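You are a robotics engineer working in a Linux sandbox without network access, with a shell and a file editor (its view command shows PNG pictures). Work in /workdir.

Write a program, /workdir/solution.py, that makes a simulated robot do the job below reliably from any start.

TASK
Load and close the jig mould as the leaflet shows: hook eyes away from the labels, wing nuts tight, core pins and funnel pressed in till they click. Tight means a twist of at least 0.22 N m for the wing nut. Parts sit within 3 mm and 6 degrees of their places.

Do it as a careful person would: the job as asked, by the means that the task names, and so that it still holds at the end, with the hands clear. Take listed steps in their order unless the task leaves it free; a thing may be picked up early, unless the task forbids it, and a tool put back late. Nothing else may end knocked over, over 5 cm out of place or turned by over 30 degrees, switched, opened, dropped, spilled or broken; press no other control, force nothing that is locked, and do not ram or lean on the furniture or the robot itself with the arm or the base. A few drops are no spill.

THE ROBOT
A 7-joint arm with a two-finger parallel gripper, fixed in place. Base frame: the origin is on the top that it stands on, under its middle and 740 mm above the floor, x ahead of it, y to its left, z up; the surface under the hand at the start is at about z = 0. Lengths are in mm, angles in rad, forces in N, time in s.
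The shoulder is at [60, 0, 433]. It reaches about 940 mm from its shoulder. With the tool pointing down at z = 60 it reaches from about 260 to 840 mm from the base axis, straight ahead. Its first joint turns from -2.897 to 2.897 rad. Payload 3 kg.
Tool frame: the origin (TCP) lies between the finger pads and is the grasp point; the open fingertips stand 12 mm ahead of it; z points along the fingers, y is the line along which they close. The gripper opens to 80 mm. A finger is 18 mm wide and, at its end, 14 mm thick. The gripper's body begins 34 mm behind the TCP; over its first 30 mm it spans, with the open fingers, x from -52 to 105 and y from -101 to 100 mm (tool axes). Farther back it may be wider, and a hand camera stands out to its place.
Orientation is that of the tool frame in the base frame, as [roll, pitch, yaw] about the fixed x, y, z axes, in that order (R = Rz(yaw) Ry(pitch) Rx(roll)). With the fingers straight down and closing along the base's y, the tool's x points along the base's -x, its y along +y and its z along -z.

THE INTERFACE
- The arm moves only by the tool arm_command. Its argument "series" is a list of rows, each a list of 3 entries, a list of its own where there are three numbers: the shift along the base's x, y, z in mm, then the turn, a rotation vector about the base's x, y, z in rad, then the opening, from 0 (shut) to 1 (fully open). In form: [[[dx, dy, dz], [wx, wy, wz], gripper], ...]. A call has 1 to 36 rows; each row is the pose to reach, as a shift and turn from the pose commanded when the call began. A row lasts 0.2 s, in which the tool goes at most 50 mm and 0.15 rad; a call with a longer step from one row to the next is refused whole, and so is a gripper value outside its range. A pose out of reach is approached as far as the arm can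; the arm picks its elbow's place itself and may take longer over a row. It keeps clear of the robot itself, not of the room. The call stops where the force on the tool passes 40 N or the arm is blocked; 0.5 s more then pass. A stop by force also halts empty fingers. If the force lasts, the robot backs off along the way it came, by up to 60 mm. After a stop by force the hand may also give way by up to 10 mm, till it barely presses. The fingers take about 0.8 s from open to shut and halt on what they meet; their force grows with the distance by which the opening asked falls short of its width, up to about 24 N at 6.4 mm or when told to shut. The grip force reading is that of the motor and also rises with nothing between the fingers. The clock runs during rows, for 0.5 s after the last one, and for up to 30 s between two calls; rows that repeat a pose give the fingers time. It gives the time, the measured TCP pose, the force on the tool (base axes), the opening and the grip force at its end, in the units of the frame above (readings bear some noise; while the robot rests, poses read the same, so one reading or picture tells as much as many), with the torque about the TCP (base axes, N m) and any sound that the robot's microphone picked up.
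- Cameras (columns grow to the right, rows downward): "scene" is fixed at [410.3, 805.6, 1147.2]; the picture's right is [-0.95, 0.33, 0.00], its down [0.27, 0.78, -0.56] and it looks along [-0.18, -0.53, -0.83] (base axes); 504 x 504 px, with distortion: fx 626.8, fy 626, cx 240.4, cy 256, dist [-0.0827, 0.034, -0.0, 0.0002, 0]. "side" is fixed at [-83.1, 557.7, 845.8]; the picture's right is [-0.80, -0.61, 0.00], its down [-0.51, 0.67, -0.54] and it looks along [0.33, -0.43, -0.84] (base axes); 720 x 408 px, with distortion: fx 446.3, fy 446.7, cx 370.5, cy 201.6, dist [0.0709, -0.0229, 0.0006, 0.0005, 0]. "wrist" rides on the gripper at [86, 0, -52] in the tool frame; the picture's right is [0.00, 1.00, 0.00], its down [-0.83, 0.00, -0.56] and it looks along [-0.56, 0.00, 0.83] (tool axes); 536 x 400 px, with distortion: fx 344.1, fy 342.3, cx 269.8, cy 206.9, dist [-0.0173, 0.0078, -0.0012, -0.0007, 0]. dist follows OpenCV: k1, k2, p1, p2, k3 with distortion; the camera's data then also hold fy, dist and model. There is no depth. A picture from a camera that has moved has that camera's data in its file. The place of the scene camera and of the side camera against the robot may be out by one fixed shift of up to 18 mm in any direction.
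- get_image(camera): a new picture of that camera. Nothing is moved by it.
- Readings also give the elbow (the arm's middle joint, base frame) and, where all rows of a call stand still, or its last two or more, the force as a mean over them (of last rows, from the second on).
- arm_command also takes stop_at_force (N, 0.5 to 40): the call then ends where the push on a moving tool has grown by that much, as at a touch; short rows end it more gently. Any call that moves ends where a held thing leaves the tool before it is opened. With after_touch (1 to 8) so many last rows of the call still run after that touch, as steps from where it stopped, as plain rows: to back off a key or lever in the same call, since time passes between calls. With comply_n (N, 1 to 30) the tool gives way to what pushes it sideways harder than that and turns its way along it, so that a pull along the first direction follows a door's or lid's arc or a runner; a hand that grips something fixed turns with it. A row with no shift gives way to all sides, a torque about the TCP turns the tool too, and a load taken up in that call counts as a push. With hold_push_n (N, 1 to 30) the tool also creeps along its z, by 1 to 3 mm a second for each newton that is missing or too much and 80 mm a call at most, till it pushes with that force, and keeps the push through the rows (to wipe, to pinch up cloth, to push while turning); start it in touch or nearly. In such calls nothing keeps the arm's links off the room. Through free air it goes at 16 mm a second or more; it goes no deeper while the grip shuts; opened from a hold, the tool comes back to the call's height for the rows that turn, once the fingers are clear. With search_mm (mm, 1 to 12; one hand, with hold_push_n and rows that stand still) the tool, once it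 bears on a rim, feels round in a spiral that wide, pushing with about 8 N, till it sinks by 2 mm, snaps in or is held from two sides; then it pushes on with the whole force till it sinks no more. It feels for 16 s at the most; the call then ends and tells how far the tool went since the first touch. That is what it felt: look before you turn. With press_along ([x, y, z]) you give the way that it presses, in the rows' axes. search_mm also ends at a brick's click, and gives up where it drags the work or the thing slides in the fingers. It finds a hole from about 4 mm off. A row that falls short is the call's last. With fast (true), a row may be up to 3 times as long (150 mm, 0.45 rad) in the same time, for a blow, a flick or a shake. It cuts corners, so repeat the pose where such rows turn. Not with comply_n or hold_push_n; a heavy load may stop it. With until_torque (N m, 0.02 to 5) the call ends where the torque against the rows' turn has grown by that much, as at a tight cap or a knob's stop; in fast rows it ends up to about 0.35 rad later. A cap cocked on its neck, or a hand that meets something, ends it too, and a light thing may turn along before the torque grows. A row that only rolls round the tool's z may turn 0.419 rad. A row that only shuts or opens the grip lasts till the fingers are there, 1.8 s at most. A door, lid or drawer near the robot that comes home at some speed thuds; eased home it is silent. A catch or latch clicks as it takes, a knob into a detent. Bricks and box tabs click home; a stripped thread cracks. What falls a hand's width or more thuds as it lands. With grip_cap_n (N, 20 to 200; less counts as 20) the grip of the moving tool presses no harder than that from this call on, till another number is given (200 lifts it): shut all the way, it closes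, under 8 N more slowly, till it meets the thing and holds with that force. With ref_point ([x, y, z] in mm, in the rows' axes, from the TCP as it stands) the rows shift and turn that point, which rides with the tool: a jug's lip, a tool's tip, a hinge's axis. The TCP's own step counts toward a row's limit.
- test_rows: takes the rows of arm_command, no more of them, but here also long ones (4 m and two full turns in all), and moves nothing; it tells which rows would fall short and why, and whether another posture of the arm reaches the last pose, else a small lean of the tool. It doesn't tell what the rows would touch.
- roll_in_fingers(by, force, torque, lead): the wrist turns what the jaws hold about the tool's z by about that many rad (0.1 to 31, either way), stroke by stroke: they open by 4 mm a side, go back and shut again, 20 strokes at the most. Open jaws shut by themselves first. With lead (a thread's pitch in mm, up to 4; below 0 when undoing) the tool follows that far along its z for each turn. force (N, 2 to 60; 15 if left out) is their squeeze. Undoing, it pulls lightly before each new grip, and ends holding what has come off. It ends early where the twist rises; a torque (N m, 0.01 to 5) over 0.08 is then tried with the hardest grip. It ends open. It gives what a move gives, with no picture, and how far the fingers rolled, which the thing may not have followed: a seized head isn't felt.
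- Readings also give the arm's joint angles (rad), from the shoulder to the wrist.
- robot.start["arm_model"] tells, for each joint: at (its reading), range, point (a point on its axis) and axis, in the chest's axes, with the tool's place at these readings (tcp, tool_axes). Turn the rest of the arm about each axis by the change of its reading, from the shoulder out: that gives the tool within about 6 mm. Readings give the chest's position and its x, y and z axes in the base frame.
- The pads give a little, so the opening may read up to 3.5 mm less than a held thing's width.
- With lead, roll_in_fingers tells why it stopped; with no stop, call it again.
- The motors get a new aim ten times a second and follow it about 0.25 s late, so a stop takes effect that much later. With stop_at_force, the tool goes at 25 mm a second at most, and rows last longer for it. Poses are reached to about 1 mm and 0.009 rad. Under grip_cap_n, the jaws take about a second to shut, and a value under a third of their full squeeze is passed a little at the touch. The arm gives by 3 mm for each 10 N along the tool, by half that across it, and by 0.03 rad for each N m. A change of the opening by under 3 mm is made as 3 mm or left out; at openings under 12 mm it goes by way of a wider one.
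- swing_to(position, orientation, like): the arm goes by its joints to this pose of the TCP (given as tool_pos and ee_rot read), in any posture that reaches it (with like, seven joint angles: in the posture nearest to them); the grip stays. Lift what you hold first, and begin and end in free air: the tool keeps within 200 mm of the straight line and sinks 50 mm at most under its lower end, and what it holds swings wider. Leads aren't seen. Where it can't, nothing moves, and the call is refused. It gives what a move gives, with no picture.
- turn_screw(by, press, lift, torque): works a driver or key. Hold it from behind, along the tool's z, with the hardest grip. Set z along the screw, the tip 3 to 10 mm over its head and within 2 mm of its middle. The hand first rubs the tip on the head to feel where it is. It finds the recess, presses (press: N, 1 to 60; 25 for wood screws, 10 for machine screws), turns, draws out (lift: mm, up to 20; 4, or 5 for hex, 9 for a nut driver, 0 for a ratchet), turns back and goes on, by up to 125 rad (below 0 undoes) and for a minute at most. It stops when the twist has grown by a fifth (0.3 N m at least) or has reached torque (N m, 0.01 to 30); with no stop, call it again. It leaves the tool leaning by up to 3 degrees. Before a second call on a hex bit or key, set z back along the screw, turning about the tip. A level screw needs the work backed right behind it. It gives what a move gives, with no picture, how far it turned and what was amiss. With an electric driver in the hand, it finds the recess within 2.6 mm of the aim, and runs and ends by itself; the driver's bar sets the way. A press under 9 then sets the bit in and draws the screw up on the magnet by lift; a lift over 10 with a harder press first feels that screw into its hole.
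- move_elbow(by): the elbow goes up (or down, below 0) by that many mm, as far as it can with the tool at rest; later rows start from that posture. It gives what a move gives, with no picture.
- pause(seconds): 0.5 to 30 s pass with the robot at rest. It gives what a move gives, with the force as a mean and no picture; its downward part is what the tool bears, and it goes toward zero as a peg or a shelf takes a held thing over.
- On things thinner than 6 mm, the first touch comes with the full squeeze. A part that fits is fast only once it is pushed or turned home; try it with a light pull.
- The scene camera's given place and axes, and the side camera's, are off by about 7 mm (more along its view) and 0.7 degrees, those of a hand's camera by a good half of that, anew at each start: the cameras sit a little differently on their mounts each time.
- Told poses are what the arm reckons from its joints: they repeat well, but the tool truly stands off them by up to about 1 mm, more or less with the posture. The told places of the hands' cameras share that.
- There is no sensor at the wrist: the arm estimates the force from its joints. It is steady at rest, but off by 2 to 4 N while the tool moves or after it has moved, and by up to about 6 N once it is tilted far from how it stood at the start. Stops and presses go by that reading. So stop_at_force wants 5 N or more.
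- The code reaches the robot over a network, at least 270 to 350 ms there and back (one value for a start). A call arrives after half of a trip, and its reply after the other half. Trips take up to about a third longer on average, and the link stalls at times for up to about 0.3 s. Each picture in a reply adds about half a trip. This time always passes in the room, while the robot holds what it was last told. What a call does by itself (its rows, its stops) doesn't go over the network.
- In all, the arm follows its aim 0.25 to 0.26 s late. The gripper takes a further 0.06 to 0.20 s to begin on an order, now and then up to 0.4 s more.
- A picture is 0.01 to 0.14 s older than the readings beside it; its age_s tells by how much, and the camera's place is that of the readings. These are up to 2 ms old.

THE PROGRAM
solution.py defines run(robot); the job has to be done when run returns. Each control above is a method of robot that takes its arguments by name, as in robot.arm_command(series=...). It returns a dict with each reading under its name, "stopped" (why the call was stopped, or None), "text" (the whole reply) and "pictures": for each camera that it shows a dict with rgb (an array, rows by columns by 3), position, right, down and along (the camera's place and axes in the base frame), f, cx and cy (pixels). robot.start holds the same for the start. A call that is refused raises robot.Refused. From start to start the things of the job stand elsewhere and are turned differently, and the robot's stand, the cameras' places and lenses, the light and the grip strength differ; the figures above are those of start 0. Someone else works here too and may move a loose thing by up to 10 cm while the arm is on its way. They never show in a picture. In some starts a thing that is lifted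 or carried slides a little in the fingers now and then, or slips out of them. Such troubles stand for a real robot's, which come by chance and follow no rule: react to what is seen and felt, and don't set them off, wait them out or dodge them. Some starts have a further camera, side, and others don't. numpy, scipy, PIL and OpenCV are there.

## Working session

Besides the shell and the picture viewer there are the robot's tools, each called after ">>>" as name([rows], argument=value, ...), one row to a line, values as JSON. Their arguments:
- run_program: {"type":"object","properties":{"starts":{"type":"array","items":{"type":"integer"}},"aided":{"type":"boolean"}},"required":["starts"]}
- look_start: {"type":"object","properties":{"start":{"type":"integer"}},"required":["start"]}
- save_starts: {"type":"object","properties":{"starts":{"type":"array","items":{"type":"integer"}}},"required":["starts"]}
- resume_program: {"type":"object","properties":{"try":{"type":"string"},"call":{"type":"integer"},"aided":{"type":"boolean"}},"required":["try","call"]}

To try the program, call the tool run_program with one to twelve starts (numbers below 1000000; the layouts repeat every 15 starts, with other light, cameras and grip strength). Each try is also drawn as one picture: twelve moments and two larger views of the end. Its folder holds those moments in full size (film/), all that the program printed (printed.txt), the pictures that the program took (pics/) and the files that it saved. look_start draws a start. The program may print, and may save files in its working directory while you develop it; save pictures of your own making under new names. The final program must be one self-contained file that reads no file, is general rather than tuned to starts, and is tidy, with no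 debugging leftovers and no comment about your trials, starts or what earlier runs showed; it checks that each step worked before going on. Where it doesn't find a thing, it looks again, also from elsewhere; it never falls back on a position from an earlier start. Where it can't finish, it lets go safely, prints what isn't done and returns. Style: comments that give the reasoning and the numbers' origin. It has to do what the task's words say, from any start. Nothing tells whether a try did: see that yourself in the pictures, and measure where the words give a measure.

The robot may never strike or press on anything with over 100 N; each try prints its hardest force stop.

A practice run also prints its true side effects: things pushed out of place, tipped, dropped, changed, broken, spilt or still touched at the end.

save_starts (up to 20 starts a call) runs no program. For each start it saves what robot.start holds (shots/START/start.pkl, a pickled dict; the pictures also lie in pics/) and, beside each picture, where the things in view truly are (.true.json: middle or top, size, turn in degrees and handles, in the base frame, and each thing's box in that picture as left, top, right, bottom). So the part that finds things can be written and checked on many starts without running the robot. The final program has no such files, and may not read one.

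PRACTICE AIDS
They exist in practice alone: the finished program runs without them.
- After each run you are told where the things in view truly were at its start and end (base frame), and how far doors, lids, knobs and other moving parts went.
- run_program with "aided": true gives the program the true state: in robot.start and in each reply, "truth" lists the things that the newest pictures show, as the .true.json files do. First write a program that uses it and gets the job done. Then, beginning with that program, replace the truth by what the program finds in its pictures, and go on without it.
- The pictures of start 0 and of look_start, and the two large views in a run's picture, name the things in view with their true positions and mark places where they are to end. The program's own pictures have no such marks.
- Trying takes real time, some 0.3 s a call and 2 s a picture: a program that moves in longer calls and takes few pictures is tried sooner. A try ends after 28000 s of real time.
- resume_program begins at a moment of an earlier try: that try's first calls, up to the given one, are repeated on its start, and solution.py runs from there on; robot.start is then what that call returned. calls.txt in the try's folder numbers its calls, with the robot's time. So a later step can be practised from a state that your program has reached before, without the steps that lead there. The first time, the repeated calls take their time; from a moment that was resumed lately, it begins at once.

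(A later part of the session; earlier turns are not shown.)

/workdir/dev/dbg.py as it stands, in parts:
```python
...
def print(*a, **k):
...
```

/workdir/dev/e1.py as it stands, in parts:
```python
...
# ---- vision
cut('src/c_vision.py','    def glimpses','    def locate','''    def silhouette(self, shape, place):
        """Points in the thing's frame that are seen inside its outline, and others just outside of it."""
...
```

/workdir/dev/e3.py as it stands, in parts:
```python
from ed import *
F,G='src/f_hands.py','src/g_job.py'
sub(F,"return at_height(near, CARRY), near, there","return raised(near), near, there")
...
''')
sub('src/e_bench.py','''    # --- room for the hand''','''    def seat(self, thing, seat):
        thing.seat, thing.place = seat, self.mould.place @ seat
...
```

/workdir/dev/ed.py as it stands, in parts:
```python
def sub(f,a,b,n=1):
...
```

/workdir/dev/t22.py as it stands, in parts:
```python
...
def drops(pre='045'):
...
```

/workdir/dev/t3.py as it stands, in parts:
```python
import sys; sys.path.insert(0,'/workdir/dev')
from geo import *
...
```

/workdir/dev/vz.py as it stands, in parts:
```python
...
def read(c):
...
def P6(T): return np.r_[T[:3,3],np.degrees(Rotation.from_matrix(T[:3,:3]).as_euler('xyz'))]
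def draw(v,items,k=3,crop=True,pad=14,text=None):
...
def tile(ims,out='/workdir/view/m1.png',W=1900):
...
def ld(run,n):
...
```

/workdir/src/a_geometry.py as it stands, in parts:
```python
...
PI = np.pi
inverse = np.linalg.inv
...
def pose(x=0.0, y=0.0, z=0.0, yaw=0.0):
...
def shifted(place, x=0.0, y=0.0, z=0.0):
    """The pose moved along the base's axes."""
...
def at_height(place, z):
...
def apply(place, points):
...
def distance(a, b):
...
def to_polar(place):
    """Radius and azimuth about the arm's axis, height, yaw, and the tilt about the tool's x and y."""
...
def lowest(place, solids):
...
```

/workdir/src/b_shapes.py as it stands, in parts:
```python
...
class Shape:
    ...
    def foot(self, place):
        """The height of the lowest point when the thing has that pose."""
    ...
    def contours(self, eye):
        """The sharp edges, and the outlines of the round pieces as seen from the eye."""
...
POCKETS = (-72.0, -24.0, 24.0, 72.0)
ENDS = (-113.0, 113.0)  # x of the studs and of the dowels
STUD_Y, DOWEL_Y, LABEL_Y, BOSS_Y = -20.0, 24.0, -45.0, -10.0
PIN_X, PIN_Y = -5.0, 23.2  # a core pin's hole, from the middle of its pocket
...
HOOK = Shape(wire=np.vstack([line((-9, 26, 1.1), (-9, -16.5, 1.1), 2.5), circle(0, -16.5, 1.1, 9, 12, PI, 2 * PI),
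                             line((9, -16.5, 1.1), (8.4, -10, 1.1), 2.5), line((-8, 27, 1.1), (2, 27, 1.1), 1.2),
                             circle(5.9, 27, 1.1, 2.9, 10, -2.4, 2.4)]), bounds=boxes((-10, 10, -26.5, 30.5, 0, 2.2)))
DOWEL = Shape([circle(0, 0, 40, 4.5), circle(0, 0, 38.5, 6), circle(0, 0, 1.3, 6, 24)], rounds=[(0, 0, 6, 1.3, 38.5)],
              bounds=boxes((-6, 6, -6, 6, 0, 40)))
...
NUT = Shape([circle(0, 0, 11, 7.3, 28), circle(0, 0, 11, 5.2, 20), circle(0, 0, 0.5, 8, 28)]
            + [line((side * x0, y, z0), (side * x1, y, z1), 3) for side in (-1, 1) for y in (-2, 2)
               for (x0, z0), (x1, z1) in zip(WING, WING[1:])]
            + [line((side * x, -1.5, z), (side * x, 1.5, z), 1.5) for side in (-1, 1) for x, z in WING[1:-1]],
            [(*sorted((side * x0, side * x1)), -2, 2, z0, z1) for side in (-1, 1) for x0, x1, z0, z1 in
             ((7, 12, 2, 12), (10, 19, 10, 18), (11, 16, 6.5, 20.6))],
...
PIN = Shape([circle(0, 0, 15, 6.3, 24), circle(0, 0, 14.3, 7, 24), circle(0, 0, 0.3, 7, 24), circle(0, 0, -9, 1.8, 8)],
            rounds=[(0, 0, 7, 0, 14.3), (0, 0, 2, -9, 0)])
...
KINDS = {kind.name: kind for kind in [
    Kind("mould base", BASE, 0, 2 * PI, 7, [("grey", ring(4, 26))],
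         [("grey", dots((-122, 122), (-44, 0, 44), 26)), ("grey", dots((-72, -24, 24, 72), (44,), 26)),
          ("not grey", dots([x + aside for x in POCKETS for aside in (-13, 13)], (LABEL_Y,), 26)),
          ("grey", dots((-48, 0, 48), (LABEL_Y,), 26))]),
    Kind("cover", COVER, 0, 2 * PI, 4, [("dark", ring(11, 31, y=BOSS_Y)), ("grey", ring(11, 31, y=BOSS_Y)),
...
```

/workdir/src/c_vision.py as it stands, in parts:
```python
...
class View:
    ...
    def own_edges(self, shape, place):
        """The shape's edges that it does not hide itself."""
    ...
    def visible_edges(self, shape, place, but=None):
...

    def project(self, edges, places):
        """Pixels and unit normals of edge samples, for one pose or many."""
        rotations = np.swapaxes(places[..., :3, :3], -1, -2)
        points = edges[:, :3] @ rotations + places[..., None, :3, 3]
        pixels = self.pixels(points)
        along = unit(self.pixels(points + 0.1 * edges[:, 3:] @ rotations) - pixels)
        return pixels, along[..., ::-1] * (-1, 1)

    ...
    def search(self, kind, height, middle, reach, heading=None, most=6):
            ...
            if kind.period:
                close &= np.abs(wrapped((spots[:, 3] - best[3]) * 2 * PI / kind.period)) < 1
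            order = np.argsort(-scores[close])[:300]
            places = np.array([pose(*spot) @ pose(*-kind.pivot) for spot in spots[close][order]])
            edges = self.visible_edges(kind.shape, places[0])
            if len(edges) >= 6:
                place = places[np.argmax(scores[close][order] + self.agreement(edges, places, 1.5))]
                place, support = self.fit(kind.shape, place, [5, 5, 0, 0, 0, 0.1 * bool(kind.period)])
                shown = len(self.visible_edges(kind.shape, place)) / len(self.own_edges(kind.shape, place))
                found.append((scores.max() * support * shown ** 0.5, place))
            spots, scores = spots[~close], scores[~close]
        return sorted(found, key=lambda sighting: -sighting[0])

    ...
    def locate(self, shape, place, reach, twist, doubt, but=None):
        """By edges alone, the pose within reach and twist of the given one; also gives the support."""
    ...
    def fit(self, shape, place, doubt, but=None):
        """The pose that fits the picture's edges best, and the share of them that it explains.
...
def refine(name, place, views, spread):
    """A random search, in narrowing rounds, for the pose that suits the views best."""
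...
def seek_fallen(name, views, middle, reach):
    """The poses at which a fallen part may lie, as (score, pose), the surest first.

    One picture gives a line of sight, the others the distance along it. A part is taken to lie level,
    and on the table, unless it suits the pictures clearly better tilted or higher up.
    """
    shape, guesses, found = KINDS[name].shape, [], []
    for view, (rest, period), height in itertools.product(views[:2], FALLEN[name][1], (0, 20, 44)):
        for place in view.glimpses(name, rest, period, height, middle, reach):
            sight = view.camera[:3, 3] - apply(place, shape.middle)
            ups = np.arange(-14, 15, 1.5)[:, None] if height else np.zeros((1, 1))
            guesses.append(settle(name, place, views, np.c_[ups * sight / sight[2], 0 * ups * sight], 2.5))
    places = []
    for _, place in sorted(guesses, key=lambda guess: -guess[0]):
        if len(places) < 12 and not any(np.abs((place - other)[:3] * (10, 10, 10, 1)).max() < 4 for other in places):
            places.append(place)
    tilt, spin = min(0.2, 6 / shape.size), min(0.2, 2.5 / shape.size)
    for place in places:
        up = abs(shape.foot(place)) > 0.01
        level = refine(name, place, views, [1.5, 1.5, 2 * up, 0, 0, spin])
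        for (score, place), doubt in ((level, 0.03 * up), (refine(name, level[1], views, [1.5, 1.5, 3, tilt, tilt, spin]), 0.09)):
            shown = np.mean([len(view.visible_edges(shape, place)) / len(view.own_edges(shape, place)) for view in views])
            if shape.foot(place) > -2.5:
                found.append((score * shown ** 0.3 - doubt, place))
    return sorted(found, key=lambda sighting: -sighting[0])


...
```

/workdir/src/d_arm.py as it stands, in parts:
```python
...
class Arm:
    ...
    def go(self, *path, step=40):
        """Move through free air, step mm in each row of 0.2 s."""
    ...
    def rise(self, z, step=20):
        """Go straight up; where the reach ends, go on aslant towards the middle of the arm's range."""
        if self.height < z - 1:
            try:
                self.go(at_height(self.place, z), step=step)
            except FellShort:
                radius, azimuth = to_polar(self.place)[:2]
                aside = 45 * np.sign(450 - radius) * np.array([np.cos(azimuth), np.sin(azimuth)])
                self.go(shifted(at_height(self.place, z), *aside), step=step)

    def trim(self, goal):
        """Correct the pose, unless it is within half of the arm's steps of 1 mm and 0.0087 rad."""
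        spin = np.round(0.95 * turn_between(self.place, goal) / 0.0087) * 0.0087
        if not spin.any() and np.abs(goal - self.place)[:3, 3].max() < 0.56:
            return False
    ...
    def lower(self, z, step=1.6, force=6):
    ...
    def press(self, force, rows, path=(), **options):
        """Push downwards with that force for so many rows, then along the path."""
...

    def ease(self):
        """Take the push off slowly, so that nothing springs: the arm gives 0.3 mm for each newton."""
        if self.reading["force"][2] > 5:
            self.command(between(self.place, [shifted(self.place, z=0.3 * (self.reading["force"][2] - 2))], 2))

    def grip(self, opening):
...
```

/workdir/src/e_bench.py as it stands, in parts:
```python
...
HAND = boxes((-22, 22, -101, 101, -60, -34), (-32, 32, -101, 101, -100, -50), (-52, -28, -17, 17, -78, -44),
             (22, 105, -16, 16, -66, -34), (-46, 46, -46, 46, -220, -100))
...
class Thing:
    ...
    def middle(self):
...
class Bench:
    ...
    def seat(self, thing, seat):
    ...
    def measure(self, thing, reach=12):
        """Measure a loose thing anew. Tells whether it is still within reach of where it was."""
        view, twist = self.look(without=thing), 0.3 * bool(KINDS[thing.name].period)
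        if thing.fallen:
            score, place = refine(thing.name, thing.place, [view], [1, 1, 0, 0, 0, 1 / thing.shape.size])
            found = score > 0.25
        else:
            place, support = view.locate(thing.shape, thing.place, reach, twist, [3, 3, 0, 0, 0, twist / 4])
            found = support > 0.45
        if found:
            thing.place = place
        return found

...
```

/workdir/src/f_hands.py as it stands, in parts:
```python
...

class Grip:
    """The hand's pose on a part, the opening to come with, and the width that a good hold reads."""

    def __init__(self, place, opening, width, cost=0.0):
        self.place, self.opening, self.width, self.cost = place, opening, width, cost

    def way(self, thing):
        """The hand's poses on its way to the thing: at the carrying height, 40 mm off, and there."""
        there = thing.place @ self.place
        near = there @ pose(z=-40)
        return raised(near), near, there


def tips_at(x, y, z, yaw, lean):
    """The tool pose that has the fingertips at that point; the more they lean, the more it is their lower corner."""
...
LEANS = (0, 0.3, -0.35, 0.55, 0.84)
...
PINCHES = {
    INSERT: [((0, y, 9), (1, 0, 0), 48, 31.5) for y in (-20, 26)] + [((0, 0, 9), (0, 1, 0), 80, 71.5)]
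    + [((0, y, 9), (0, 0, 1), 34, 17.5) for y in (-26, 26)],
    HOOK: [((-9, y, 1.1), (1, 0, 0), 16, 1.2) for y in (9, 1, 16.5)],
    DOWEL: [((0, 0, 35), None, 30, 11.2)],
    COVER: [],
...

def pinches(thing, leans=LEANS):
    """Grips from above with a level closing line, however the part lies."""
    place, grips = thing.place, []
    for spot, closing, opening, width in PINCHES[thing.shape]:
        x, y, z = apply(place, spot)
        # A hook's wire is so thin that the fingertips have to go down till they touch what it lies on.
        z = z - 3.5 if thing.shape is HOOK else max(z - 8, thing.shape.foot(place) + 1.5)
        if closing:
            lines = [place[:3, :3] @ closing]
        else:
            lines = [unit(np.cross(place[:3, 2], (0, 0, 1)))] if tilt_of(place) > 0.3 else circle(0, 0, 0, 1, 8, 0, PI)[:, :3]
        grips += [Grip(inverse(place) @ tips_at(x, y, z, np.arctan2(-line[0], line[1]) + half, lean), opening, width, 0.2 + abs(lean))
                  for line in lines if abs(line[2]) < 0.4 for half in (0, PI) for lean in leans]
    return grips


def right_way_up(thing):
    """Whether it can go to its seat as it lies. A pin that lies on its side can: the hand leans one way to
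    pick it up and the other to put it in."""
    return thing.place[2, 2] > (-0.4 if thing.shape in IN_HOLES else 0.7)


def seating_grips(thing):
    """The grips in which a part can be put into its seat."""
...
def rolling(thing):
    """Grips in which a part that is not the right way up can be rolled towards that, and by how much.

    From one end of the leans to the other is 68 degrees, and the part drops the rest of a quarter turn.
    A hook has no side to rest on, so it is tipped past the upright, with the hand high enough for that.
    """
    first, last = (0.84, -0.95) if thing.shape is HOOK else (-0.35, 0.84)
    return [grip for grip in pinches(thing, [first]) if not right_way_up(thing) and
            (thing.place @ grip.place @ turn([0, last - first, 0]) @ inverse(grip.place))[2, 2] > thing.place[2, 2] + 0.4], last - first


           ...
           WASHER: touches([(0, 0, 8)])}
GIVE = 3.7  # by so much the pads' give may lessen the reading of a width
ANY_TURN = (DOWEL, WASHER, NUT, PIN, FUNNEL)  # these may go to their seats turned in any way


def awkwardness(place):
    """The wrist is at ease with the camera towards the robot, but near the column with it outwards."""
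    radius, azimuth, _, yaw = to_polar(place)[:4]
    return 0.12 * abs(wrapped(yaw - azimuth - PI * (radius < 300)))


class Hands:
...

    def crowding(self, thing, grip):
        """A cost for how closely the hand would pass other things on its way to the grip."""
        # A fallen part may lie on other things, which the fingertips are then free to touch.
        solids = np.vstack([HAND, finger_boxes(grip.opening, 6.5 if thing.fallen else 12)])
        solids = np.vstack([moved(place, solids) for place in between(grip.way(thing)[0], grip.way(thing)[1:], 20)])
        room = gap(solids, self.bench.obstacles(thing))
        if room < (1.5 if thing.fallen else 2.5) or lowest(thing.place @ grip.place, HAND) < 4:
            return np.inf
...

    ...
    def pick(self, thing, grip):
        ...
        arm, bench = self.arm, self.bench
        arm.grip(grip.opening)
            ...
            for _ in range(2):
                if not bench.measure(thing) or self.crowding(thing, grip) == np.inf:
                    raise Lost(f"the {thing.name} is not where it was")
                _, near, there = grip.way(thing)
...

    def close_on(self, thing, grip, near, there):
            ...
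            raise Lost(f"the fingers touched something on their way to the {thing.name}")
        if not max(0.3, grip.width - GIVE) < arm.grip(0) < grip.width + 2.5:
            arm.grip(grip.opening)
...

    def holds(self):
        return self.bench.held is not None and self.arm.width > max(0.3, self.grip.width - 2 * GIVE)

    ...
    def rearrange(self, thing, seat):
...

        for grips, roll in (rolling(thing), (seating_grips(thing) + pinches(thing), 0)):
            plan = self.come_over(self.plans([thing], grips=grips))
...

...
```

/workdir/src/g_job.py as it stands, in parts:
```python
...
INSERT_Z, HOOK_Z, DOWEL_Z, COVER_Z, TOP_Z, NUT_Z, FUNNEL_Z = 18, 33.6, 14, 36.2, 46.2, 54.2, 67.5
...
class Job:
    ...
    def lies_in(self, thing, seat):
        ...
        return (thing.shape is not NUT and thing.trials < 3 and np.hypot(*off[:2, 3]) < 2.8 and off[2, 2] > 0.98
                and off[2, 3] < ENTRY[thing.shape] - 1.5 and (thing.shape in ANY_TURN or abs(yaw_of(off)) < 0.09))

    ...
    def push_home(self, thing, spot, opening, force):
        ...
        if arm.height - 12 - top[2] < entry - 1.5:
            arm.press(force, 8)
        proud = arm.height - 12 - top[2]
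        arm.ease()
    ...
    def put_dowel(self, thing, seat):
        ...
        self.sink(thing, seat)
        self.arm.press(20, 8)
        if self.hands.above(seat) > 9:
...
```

View /workdir/view/m1.png

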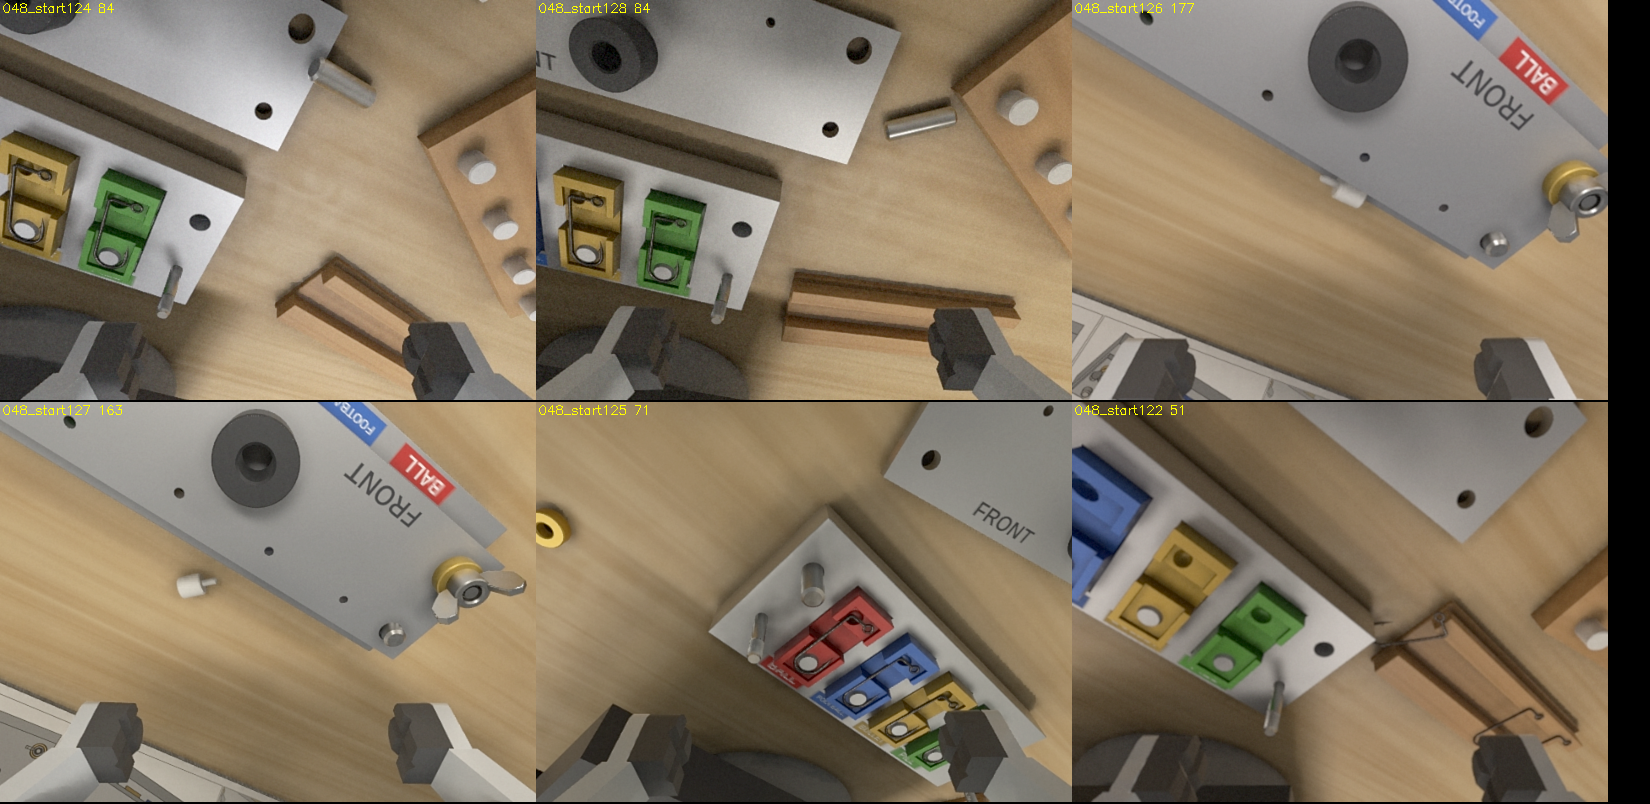

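```bash
cd /workdir; cat > dev/t35.py <<'P'
from vz import *
ims=[]
for run,n in (('048_start126',93),('048_start126',94),('048_start126',106),('048_start126',152),('048_start126',153),('048_start126',158)):
    v=ld(run,n); t=v.wo; im=draw(v,[(t.shape,t.place)],k=1,crop=False,text=f'{run} {n}'); ims.append(im)
    tw=0.3*bool(KINDS[t.name].period)
    print(n,t.name,P6(t.place),v.locate(t.shape,t.place,12,tw,[3,3,0,0,0,tw/4])[1], refine(t.name,t.place,[v],[1,1,0,0,0,1/t.shape.size])[0])
tile(ims,W=1650)
P
cd dev; python t35.py; cd ..; grep -h "measure .* False" runs/04[4-8]*/log.txt | cut -c1-90
```

```text
93 washer [280.26 -92.04  -0.     0.    -0.     0.  ] 0.5049688816070557 1.0309665
94 washer [279.75 -91.64   0.     0.     0.    -0.  ] 0.43576735258102417 1.0348438
106 washer [216.84  28.75  -0.    -0.     0.     0.  ] 0.7846797108650208 1.133015
152 wing nut [ 316.7  -259.11    0.      0.      0.   -153.35] 0.643653154373169 0.5292964
153 wing nut [ 317.79 -260.04    0.      0.      0.   -153.52] 0.6697766780853271 0.1874438
158 wing nut [ 316.16 -259.58    0.      0.      0.   -153.17] 0.7287266254425049 0.53318596
[314]  v57 measure hook False err [  2.6 -23.9   0.4] 0.1
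[1463]  v283 measure core pin False 
[1467]  v284 measure core pin False 
[1530]  v300 measure core pin False 
[1593]  v316 measure core pin False 
[1599]  v317 measure core pin False 
[1654]  v332 measure core pin False 
[1711]  v347 measure core pin False 
[449]  v85 measure dowel False err [-58.8 106.8  -9.6] 0.0
[228]  v38 measure green insert False err [-26.1 -12.4  -0. ] 3.0
[587]  v94 measure washer False err [-0.3  0.4  0. ] 0.0
[871]  v140 measure wing nut False err [37.6 82.3 -0.5] 161.0
[940]  v153 measure wing nut False err [ 0.8 -1.  -0.5] -1.5
[240]  v38 measure green insert False err [51.2 -3.6 -0. ] 1.2
[606]  v95 measure dowel False err [-4.9  2.1 15.9] 0.0
```

View /workdir/view/m1.png

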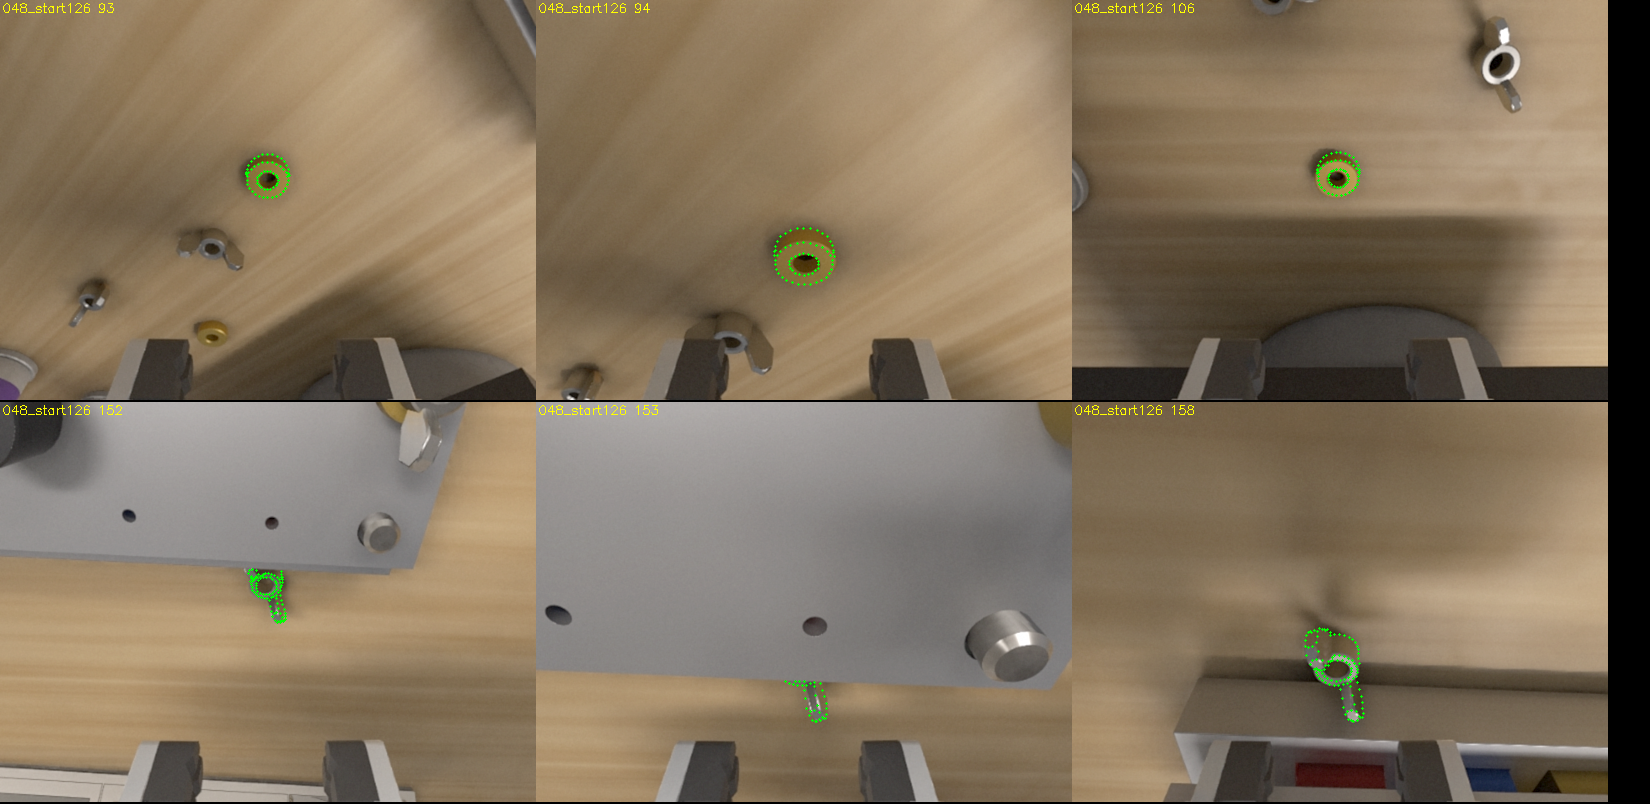

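```bash
cd /workdir; cat > dev/t36.py <<'P'
from vz import *
def chk(run,ns,name,seat):
    V=[ld(run,n) for n in ns]; m=next(t for t in V[0].th if t.name=='mould base').place; sh=KINDS[name].shape
    out=[]
    for up in (0,3,6,9):
        p=m@seat@pose(z=up)
        out.append(np.array([v.fit(sh,p,[1.5,1.5,1,0,0,0])[1] for v in V]).round(2))
    print(run,ns,name,*out,'suit',round(refine(name,m@seat,V,[1,1,2,0,0,0])[0],2))
for k in (0,1): chk('048_start125',(70,71,72),'dowel',pose(ENDS[k],DOWEL_Y,14))
for k in (0,1): chk('048_start125',(91,92,93),'dowel',pose(ENDS[k],DOWEL_Y,14))
for run,n in (('048_start124',83),('048_start128',83),('048_start124',86)): chk(run,(n,n+1,n+2),'dowel',pose(ENDS[1],DOWEL_Y,14))
for run,n in (('048_start126',176),('048_start127',162),('048_start127',165)):
  for k in (0,1): chk(run,(n,n+1,n+2),'core pin',pose(POCKETS[k]+PIN_X,PIN_Y,TOP_Z))
V=[ld('048_start125',n) for n in (70,71,72)]
for s,p in seek_fallen('dowel',V,np.array([269,177,35.]),85)[:5]: print(round(s,2),P6(p))
P
cd dev; python t36.py 2>&1 | grep -v Warn
```

```text
048_start125 (70, 71, 72) dowel [0.9  0.64 0.87] [0.8  0.78 0.72] [0.4  0.3  0.41] [0.33 0.25 0.45] suit 0.21
048_start125 (70, 71, 72) dowel [0.   0.   0.26] [0.   0.   0.26] [0.   0.   0.41] [0.   0.   0.41] suit 0.1
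048_start125 (91, 92, 93) dowel [0.66 0.86 0.66] [0.35 0.6  0.48] [0.39 0.58 0.33] [0.32 0.46 0.26] suit 0.2
048_start125 (91, 92, 93) dowel [0. 0. 0.] [0. 0. 0.] [0. 0. 0.] [0. 0. 0.] suit 0.07
048_start124 (83, 84, 85) dowel [0.2  0.09 0.07] [0.15 0.13 0.17] [0.15 0.2  0.26] [0.15 0.27 0.27] suit 0.17
048_start128 (83, 84, 85) dowel [0.13 0.16 0.14] [0.19 0.18 0.12] [0.17 0.24 0.18] [0.15 0.27 0.17] suit 0.14
048_start124 (86, 87, 88) dowel [0.23 0.24 0.15] [0.17 0.25 0.15] [0.14 0.3  0.15] [0.18 0.21 0.1 ] suit 0.04
048_start126 (176, 177, 178) core pin [0.17 0.11 0.08] [0.13 0.1  0.16] [0.09 0.19 0.19] [0.1  0.15 0.15] suit 0.06
048_start126 (176, 177, 178) core pin [0.15 0.09 0.05] [0.16 0.06 0.02] [0.18 0.15 0.06] [0.13 0.12 0.04] suit 0.04
048_start127 (162, 163, 164) core pin [0.15 0.11 0.03] [0.12 0.14 0.1 ] [0.13 0.15 0.11] [0.07 0.14 0.12] suit 0.06
048_start127 (162, 163, 164) core pin [0.13 0.15 0.05] [0.12 0.14 0.05] [0.13 0.14 0.06] [0.07 0.18 0.06] suit 0.05
048_start127 (165, 166, 167) core pin [0.04 0.03 0.07] [0.08 0.09 0.13] [0.12 0.07 0.09] [0.07 0.11 0.14] suit 0.03
048_start127 (165, 166, 167) core pin [0.02 0.01 0.01] [0.04 0.06 0.07] [0.05 0.06 0.08] [0.05 0.05 0.05] suit 0.02
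0.23 [294.51  68.36  31.07 -89.91  90.     0.  ]
0.2 [293.23 117.16  31.89 -87.62  90.     0.  ]
0.2 [295.33  94.45  34.49 -89.97  90.     0.  ]
0.2 [ 264.25  110.53   30.22 -142.07   78.   -140.51]
0.19 [ 263.45  110.39   29.43 -149.54   77.2  -147.19]
```

```bash
cd /workdir; cat dev/t24.py; grep -c "seek" runs/04[6-8]*/log.txt
```

```text
from t22 import *
from multiprocessing import Pool
D=drops(sys.argv[1]); TN={'dowel':'dowel pin','wing nut':'wing nut','core pin':'core pin','hook':'heavy jig hook','washer':'thick washer'}
def one(k):
    run,name,where,xy,v,n=D[k]; V=[ld(run,n+j) for j in range(3)]; t=time.time()
    F=seek_fallen(name,V,xy,80); sh=KINDS[name].shape; c=lambda p,s=sh:apply(p,s.middle)
    F=[f for f in F if all(np.linalg.norm(c(f[1])-c(o.place,o.shape))>9 for o in V[0].th if o.shape.size<40)]
    if not F: return f'{k} {name} none',[]
    s,p=F[0]; nxt=next((a for a,b in F if np.linalg.norm(c(b)-c(p))>8 or b[:3,2]@p[:3,2]<.7 and sh is not DOWEL),0)
    T=[np.linalg.norm(t['centre']-c(p)) for w in V for t in w.c['truth'] or [] if t['name']==TN.get(name,'cavity insert' if 'insert' in name else '')]
    return f'{k} {name[-4:]} {s:.2f}/{nxt:.2f} f{sh.foot(p):.0f} t{np.degrees(np.arccos(np.clip(p[2,2],-1,1))):.0f} e{min(T,default=-1):.1f} d{np.hypot(*(c(p)[:2]-xy[:2])):.0f} {time.time()-t:.0f}s',[cv2.resize((lambda im:np.pad(im,((0,max(im.shape[:2])-im.shape[0]),(0,max(im.shape[:2])-im.shape[1]),(0,0))))(draw(V[1],[(sh,p)],k=3,pad=10)),(117,117),interpolation=cv2.INTER_AREA)]
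K=[int(a) for a in sys.argv[2:]] or range(len(D))
R=Pool(2).map(one,K,1); print(' | '.join(r[0] for r in R))
tile([cv2.putText(im,str(k),(2,12),0,.45,(0,255,255)) for k,r in zip(K,R) for im in r[1]],W=1880)
runs/046_start103/log.txt:0
runs/046_start91/log.txt:0
runs/046_start92/log.txt:0
runs/046_start96/log.txt:0
runs/046_start97/log.txt:0
runs/046_start99/log.txt:0
runs/047_start106/log.txt:0
runs/047_start107/log.txt:5
runs/047_start109/log.txt:5
runs/047_start111/log.txt:1
runs/047_start112/log.txt:9
runs/047_start114/log.txt:1
runs/048_start122/log.txt:8
runs/048_start124/log.txt:6
runs/048_start125/log.txt:5
runs/048_start126/log.txt:10
runs/048_start127/log.txt:10
runs/048_start128/log.txt:6
```

```bash
cd /workdir; cat > dev/t37.py <<'P'
from t22 import *
import re
from multiprocessing import Pool
TN={'dowel':'dowel pin','wing nut':'wing nut','core pin':'core pin','hook':'heavy jig hook','washer':'thick washer','cover':'mould cover'}
C=[(run,n-1,name,np.r_[xy[:2],0]) for run,name,where,xy,v,n in drops('045') if name in('dowel','wing nut','core pin','hook')]
for d in sorted(glob.glob('/workdir/runs/04[78]*')):
    seen=0
    for m in re.finditer(r' v(\d+) seek (.*?) \[(.*?)\]',open(d+'/log.txt').read()):
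        if m.group(2) in('dowel','wing nut','core pin','hook'): C.append((os.path.basename(d),int(m.group(1)),m.group(2),np.array(m.group(3).split(),float)))
def one(c):
    run,n,name,mid=c
    try: V=[ld(run,n+j) for j in (1,2,3)]
    except Exception: return c,[]
    sh=KINDS[name].shape; cen=lambda p:apply(p,sh.middle)
    F=seek_fallen(name,V,mid,85)
    T=[t['centre'] for w in V for t in w.c['truth'] or [] if t['name']==TN[name]]
    O=[]
    for s,p in F:
        if any(o.shape in(sh,DOWEL,PIN,NUT) and np.hypot(*(cen(p)-apply(o.place,o.shape.middle))[:2])<6 for o in V[0].th): continue
        sup=[v.fit(sh,p,[.7,.7,.5,.02,.02,.02])[1] for v in V]; shown=[len(v.visible_edges(sh,p))/len(v.own_edges(sh,p)) for v in V]
        O.append((s,p,sup,shown,min([np.linalg.norm(t-cen(p)) for t in T],default=-1)))
    return c,O
R=Pool(2).map(one,C,1); pickle.dump(R,open('/tmp/cands.pk','wb'))
P
cd dev; time OMP_NUM_THREADS=1 python t37.py 2>&1 | tail -3
```

```text
Still running in the background as job /tmp/bash_jobs.1000/c402611d20a0 (pid 12157).
```

```bash
cd /workdir; cat > /tmp/p1.py <<'P'
import sys; sys.path.insert(0,'/workdir/dev')
from ed import *
A,B,H,J='src/d_arm.py','src/e_bench.py','src/f_hands.py','src/g_job.py'
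sub(A,'''        if self.height < z - 1:
            try:
                self.go(at_height(self.place, z), step=step)
            except FellShort:
                radius, azimuth = to_polar(self.place)[:2]
                aside = 45 * np.sign(450 - radius) * np.array([np.cos(azimuth), np.sin(azimuth)])
                self.go(shifted(at_height(self.place, z), *aside), step=step)
''','''        if self.height < z - 1:
            try:
                self.go(at_height(self.place, z), step=step)
            except FellShort:
                radius, azimuth = to_polar(self.place)[:2]
                aside = 45 * np.sign(450 - radius) * np.array([np.cos(azimuth), np.sin(azimuth)])
                self.go(shifted(at_height(self.place, z), *aside), step=step)
            except Trouble:  # a jolt in leaving a part: it counts only if a slow move is stopped too
                if self.lower(min(z, self.height + 10), force=12):
                    raise
                self.go(at_height(self.place, z), step=step)
''')
sub(A,'''    def ease(self):''','''    def bear_down(self, force, rows):
        """Build the push up by 6 N at a time.

        The hand creeps the faster the more force is missing, and so strikes hard where a tight part gives way.
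        """
        for stage in np.arange(force, 9, -6)[::-1]:
            self.press(float(stage), rows if stage == force else 2)
            if self.reading["stopped"]:
                return

    def ease(self):''')
sub(J,'''            arm.press(force, 8)
        proud''','''            arm.bear_down(force, 7)
        proud''')
sub(J,"self.arm.press(20, 8)","self.arm.bear_down(20, 8)")

sub(H,'''class Grip:
    """The hand's pose on a part, the opening to come with, and the width that a good hold reads."""

    def __init__(self, place, opening, width, cost=0.0):
        self.place, self.opening, self.width, self.cost = place, opening, width, cost
''','''GIVE = 3.7  # by so much the pads' give may lessen the reading of a width


class Grip:
    """The hand's pose on a part, the opening to come with, and the width that a good hold reads."""

    def __init__(self, place, opening, width, cost=0.0, may_swivel=False):
        self.place, self.opening, self.width, self.cost = place, opening, width, cost
        self.least = 0.3 if may_swivel else max(0.3, width - GIVE)
''')
sub(H,'''GIVE = 3.7  # by so much the pads' give may lessen the reading of a width
ANY_TURN''','ANY_TURN')
sub(H,"if not max(0.3, grip.width - GIVE) < arm.grip(0) < grip.width + 2.5:","if not grip.least < arm.grip(0) < grip.width + 2.5:")
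sub(H,"self.arm.width > max(0.3, self.grip.width - 2 * GIVE)","self.arm.width > max(0.3, self.grip.least - GIVE)")
sub(H,"for y in (9, 1, 16.5)]","for y in (7.5, 3.5, 11.5)]")
sub(H,'''def pinches(thing, leans=LEANS):
    """Grips from above with a level closing line, however the part lies."""
    place, grips = thing.place, []
    for spot, closing, opening, width in PINCHES[thing.shape]:
        x, y, z = apply(place, spot)
        # A hook's wire is so thin that the fingertips have to go down till they touch what it lies on.
        z = z - 3.5 if thing.shape is HOOK else max(z - 8, thing.shape.foot(place) + 1.5)
        if closing:
''','''def tips_height(thing, z):
    """How low the fingertips go to take a fallen part at that height.

    A hook's wire is so thin that they have to go down till they touch what it lies on.
    """
    return z - 3.5 if thing.shape is HOOK else max(z - 8, thing.shape.foot(thing.place) + 1.5)


def pinches(thing, leans=LEANS):
    """Grips from above with a level closing line, however the part lies."""
    place, grips = thing.place, []
    for spot, closing, opening, width in PINCHES[thing.shape]:
        x, y, z = apply(place, spot)
        z = tips_height(thing, z)
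        if closing:
''')
sub(H,'''def right_way_up(thing):''','''def snatches(thing):
    """Grips from any side and off the middle, to get a part out of a corner."""
    back, grips = inverse(thing.place), []
    points = apply(thing.place, thing.shape.contours(apply(back, thing.middle + (0, 0, 1e3)))[:, :3])
    along = np.linalg.svd(points[:, :2] - points[:, :2].mean(0))[2][0]
    for aside in np.arange(0, 2 * PI, PI / 8):
        frame = pose(*thing.middle[:2], 0, np.arctan2(along[1], along[0]) + aside)
        x, y, z = apply(inverse(frame), points).T
        for at in np.arange(-24, 25, 4):
            # The fingers are 18 mm wide. They must overlap the part by 3 mm, and pass all that is near them.
            held, passed = np.abs(x - at) < 6, np.abs(x - at) < 11
            if held.sum() > 2 and np.ptp(y[passed]) < 74:
                low, high = y[passed].min(), y[passed].max()
                height = tips_height(thing, (z[held].min() + z[held].max()) / 2)
                grips += [Grip(back @ frame @ tips_at(at, (low + high) / 2, height, 0, lean), min(80, high - low + 8), high - low,
                               0.03 * abs(at) + 0.4 * abs(np.sin(2 * aside)) + abs(lean), True) for lean in LEANS[:4]]
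    return grips


def right_way_up(thing):''')
sub(H,'''    first, last = (0.84, -0.95) if thing.shape is HOOK else (-0.35, 0.84)''','''    first, last = (0.79, -1.1) if thing.shape is HOOK else (-0.35, 0.84)''')
sub(H,'''    def crowding(self, thing, grip):
        """A cost for how closely the hand would pass other things on its way to the grip."""''','''    def crowding(self, thing, grip, slack=0.0):
        """A cost for how closely the hand would pass other things on its way to the grip."""''')
sub(H,'''        if room < (1.5 if thing.fallen else 2.5) or lowest(thing.place @ grip.place, HAND) < 4:''','''        if room + slack < (1.5 if thing.fallen else 2.5) or lowest(thing.place @ grip.place, HAND) + slack < 4:''')
sub(H,"self.crowding(thing, grip) == np.inf:\n                    raise Lost","self.crowding(thing, grip, 1.2) == np.inf:\n                    raise Lost")
sub(H,'''(seating_grips(thing) + pinches(thing), 0)):''','''(seating_grips(thing) + pinches(thing), 0), (snatches(thing), 0)):''')
sub(B,'''        if thing.fallen:
            score, place = refine(thing.name, thing.place, [view], [1, 1, 0, 0, 0, 1 / thing.shape.size])
            found = score > 0.25
        else:
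            place, support = view.locate(thing.shape, thing.place, reach, twist, [3, 3, 0, 0, 0, twist / 4])
            found = support > 0.45
''','''        if thing.fallen:
            if view.shown(thing.shape, thing.place) < 0.7:  # it lies behind something
                return True
            score, place = refine(thing.name, thing.place, [view], [1, 1, 0, 0, 0, 1 / thing.shape.size])
            found = score > 0.15
        else:
            place, support = view.locate(thing.shape, thing.place, reach, twist, [3, 3, 0, 0, 0, twist / 4])
            found = support > (0.3 if distance(place, thing.place) < 2 else 0.45)  # in the shade its edges are faint
''')
V='src/c_vision.py'
sub(V,'''    def project(self, edges, places):''','''    def shown(self, shape, place):
        """The share of a thing that is in the picture and not behind another."""
        return len(self.visible_edges(shape, place)) / len(self.own_edges(shape, place))

    def project(self, edges, places):''')
sub(V,'''                shown = len(self.visible_edges(kind.shape, place)) / len(self.own_edges(kind.shape, place))
                found.append((scores.max() * support * shown ** 0.5, place))''','''                found.append((scores.max() * support * self.shown(kind.shape, place) ** 0.5, place))''')
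sub(V,'''np.mean([len(view.visible_edges(shape, place)) / len(view.own_edges(shape, place)) for view in views])''','''np.mean([view.shown(shape, place) for view in views])''')
P
python /tmp/p1.py; cat dev/ed.py; ls /tmp/cands.pk
```

```text
def sub(f,a,b,n=1):
    f='/workdir/'+f; s=open(f).read(); assert s.count(a)>=1,(f,a); open(f,'w').write(s.replace(a,b) if n==0 else s.replace(a,b,n))
def cut(f,a,b,new):
    f='/workdir/'+f; s=open(f).read(); i=s.index(a); j=s.index(b,i+1) if b else len(s); open(f,'w').write(s[:i]+new+s[j:])
/tmp/cands.pk
```

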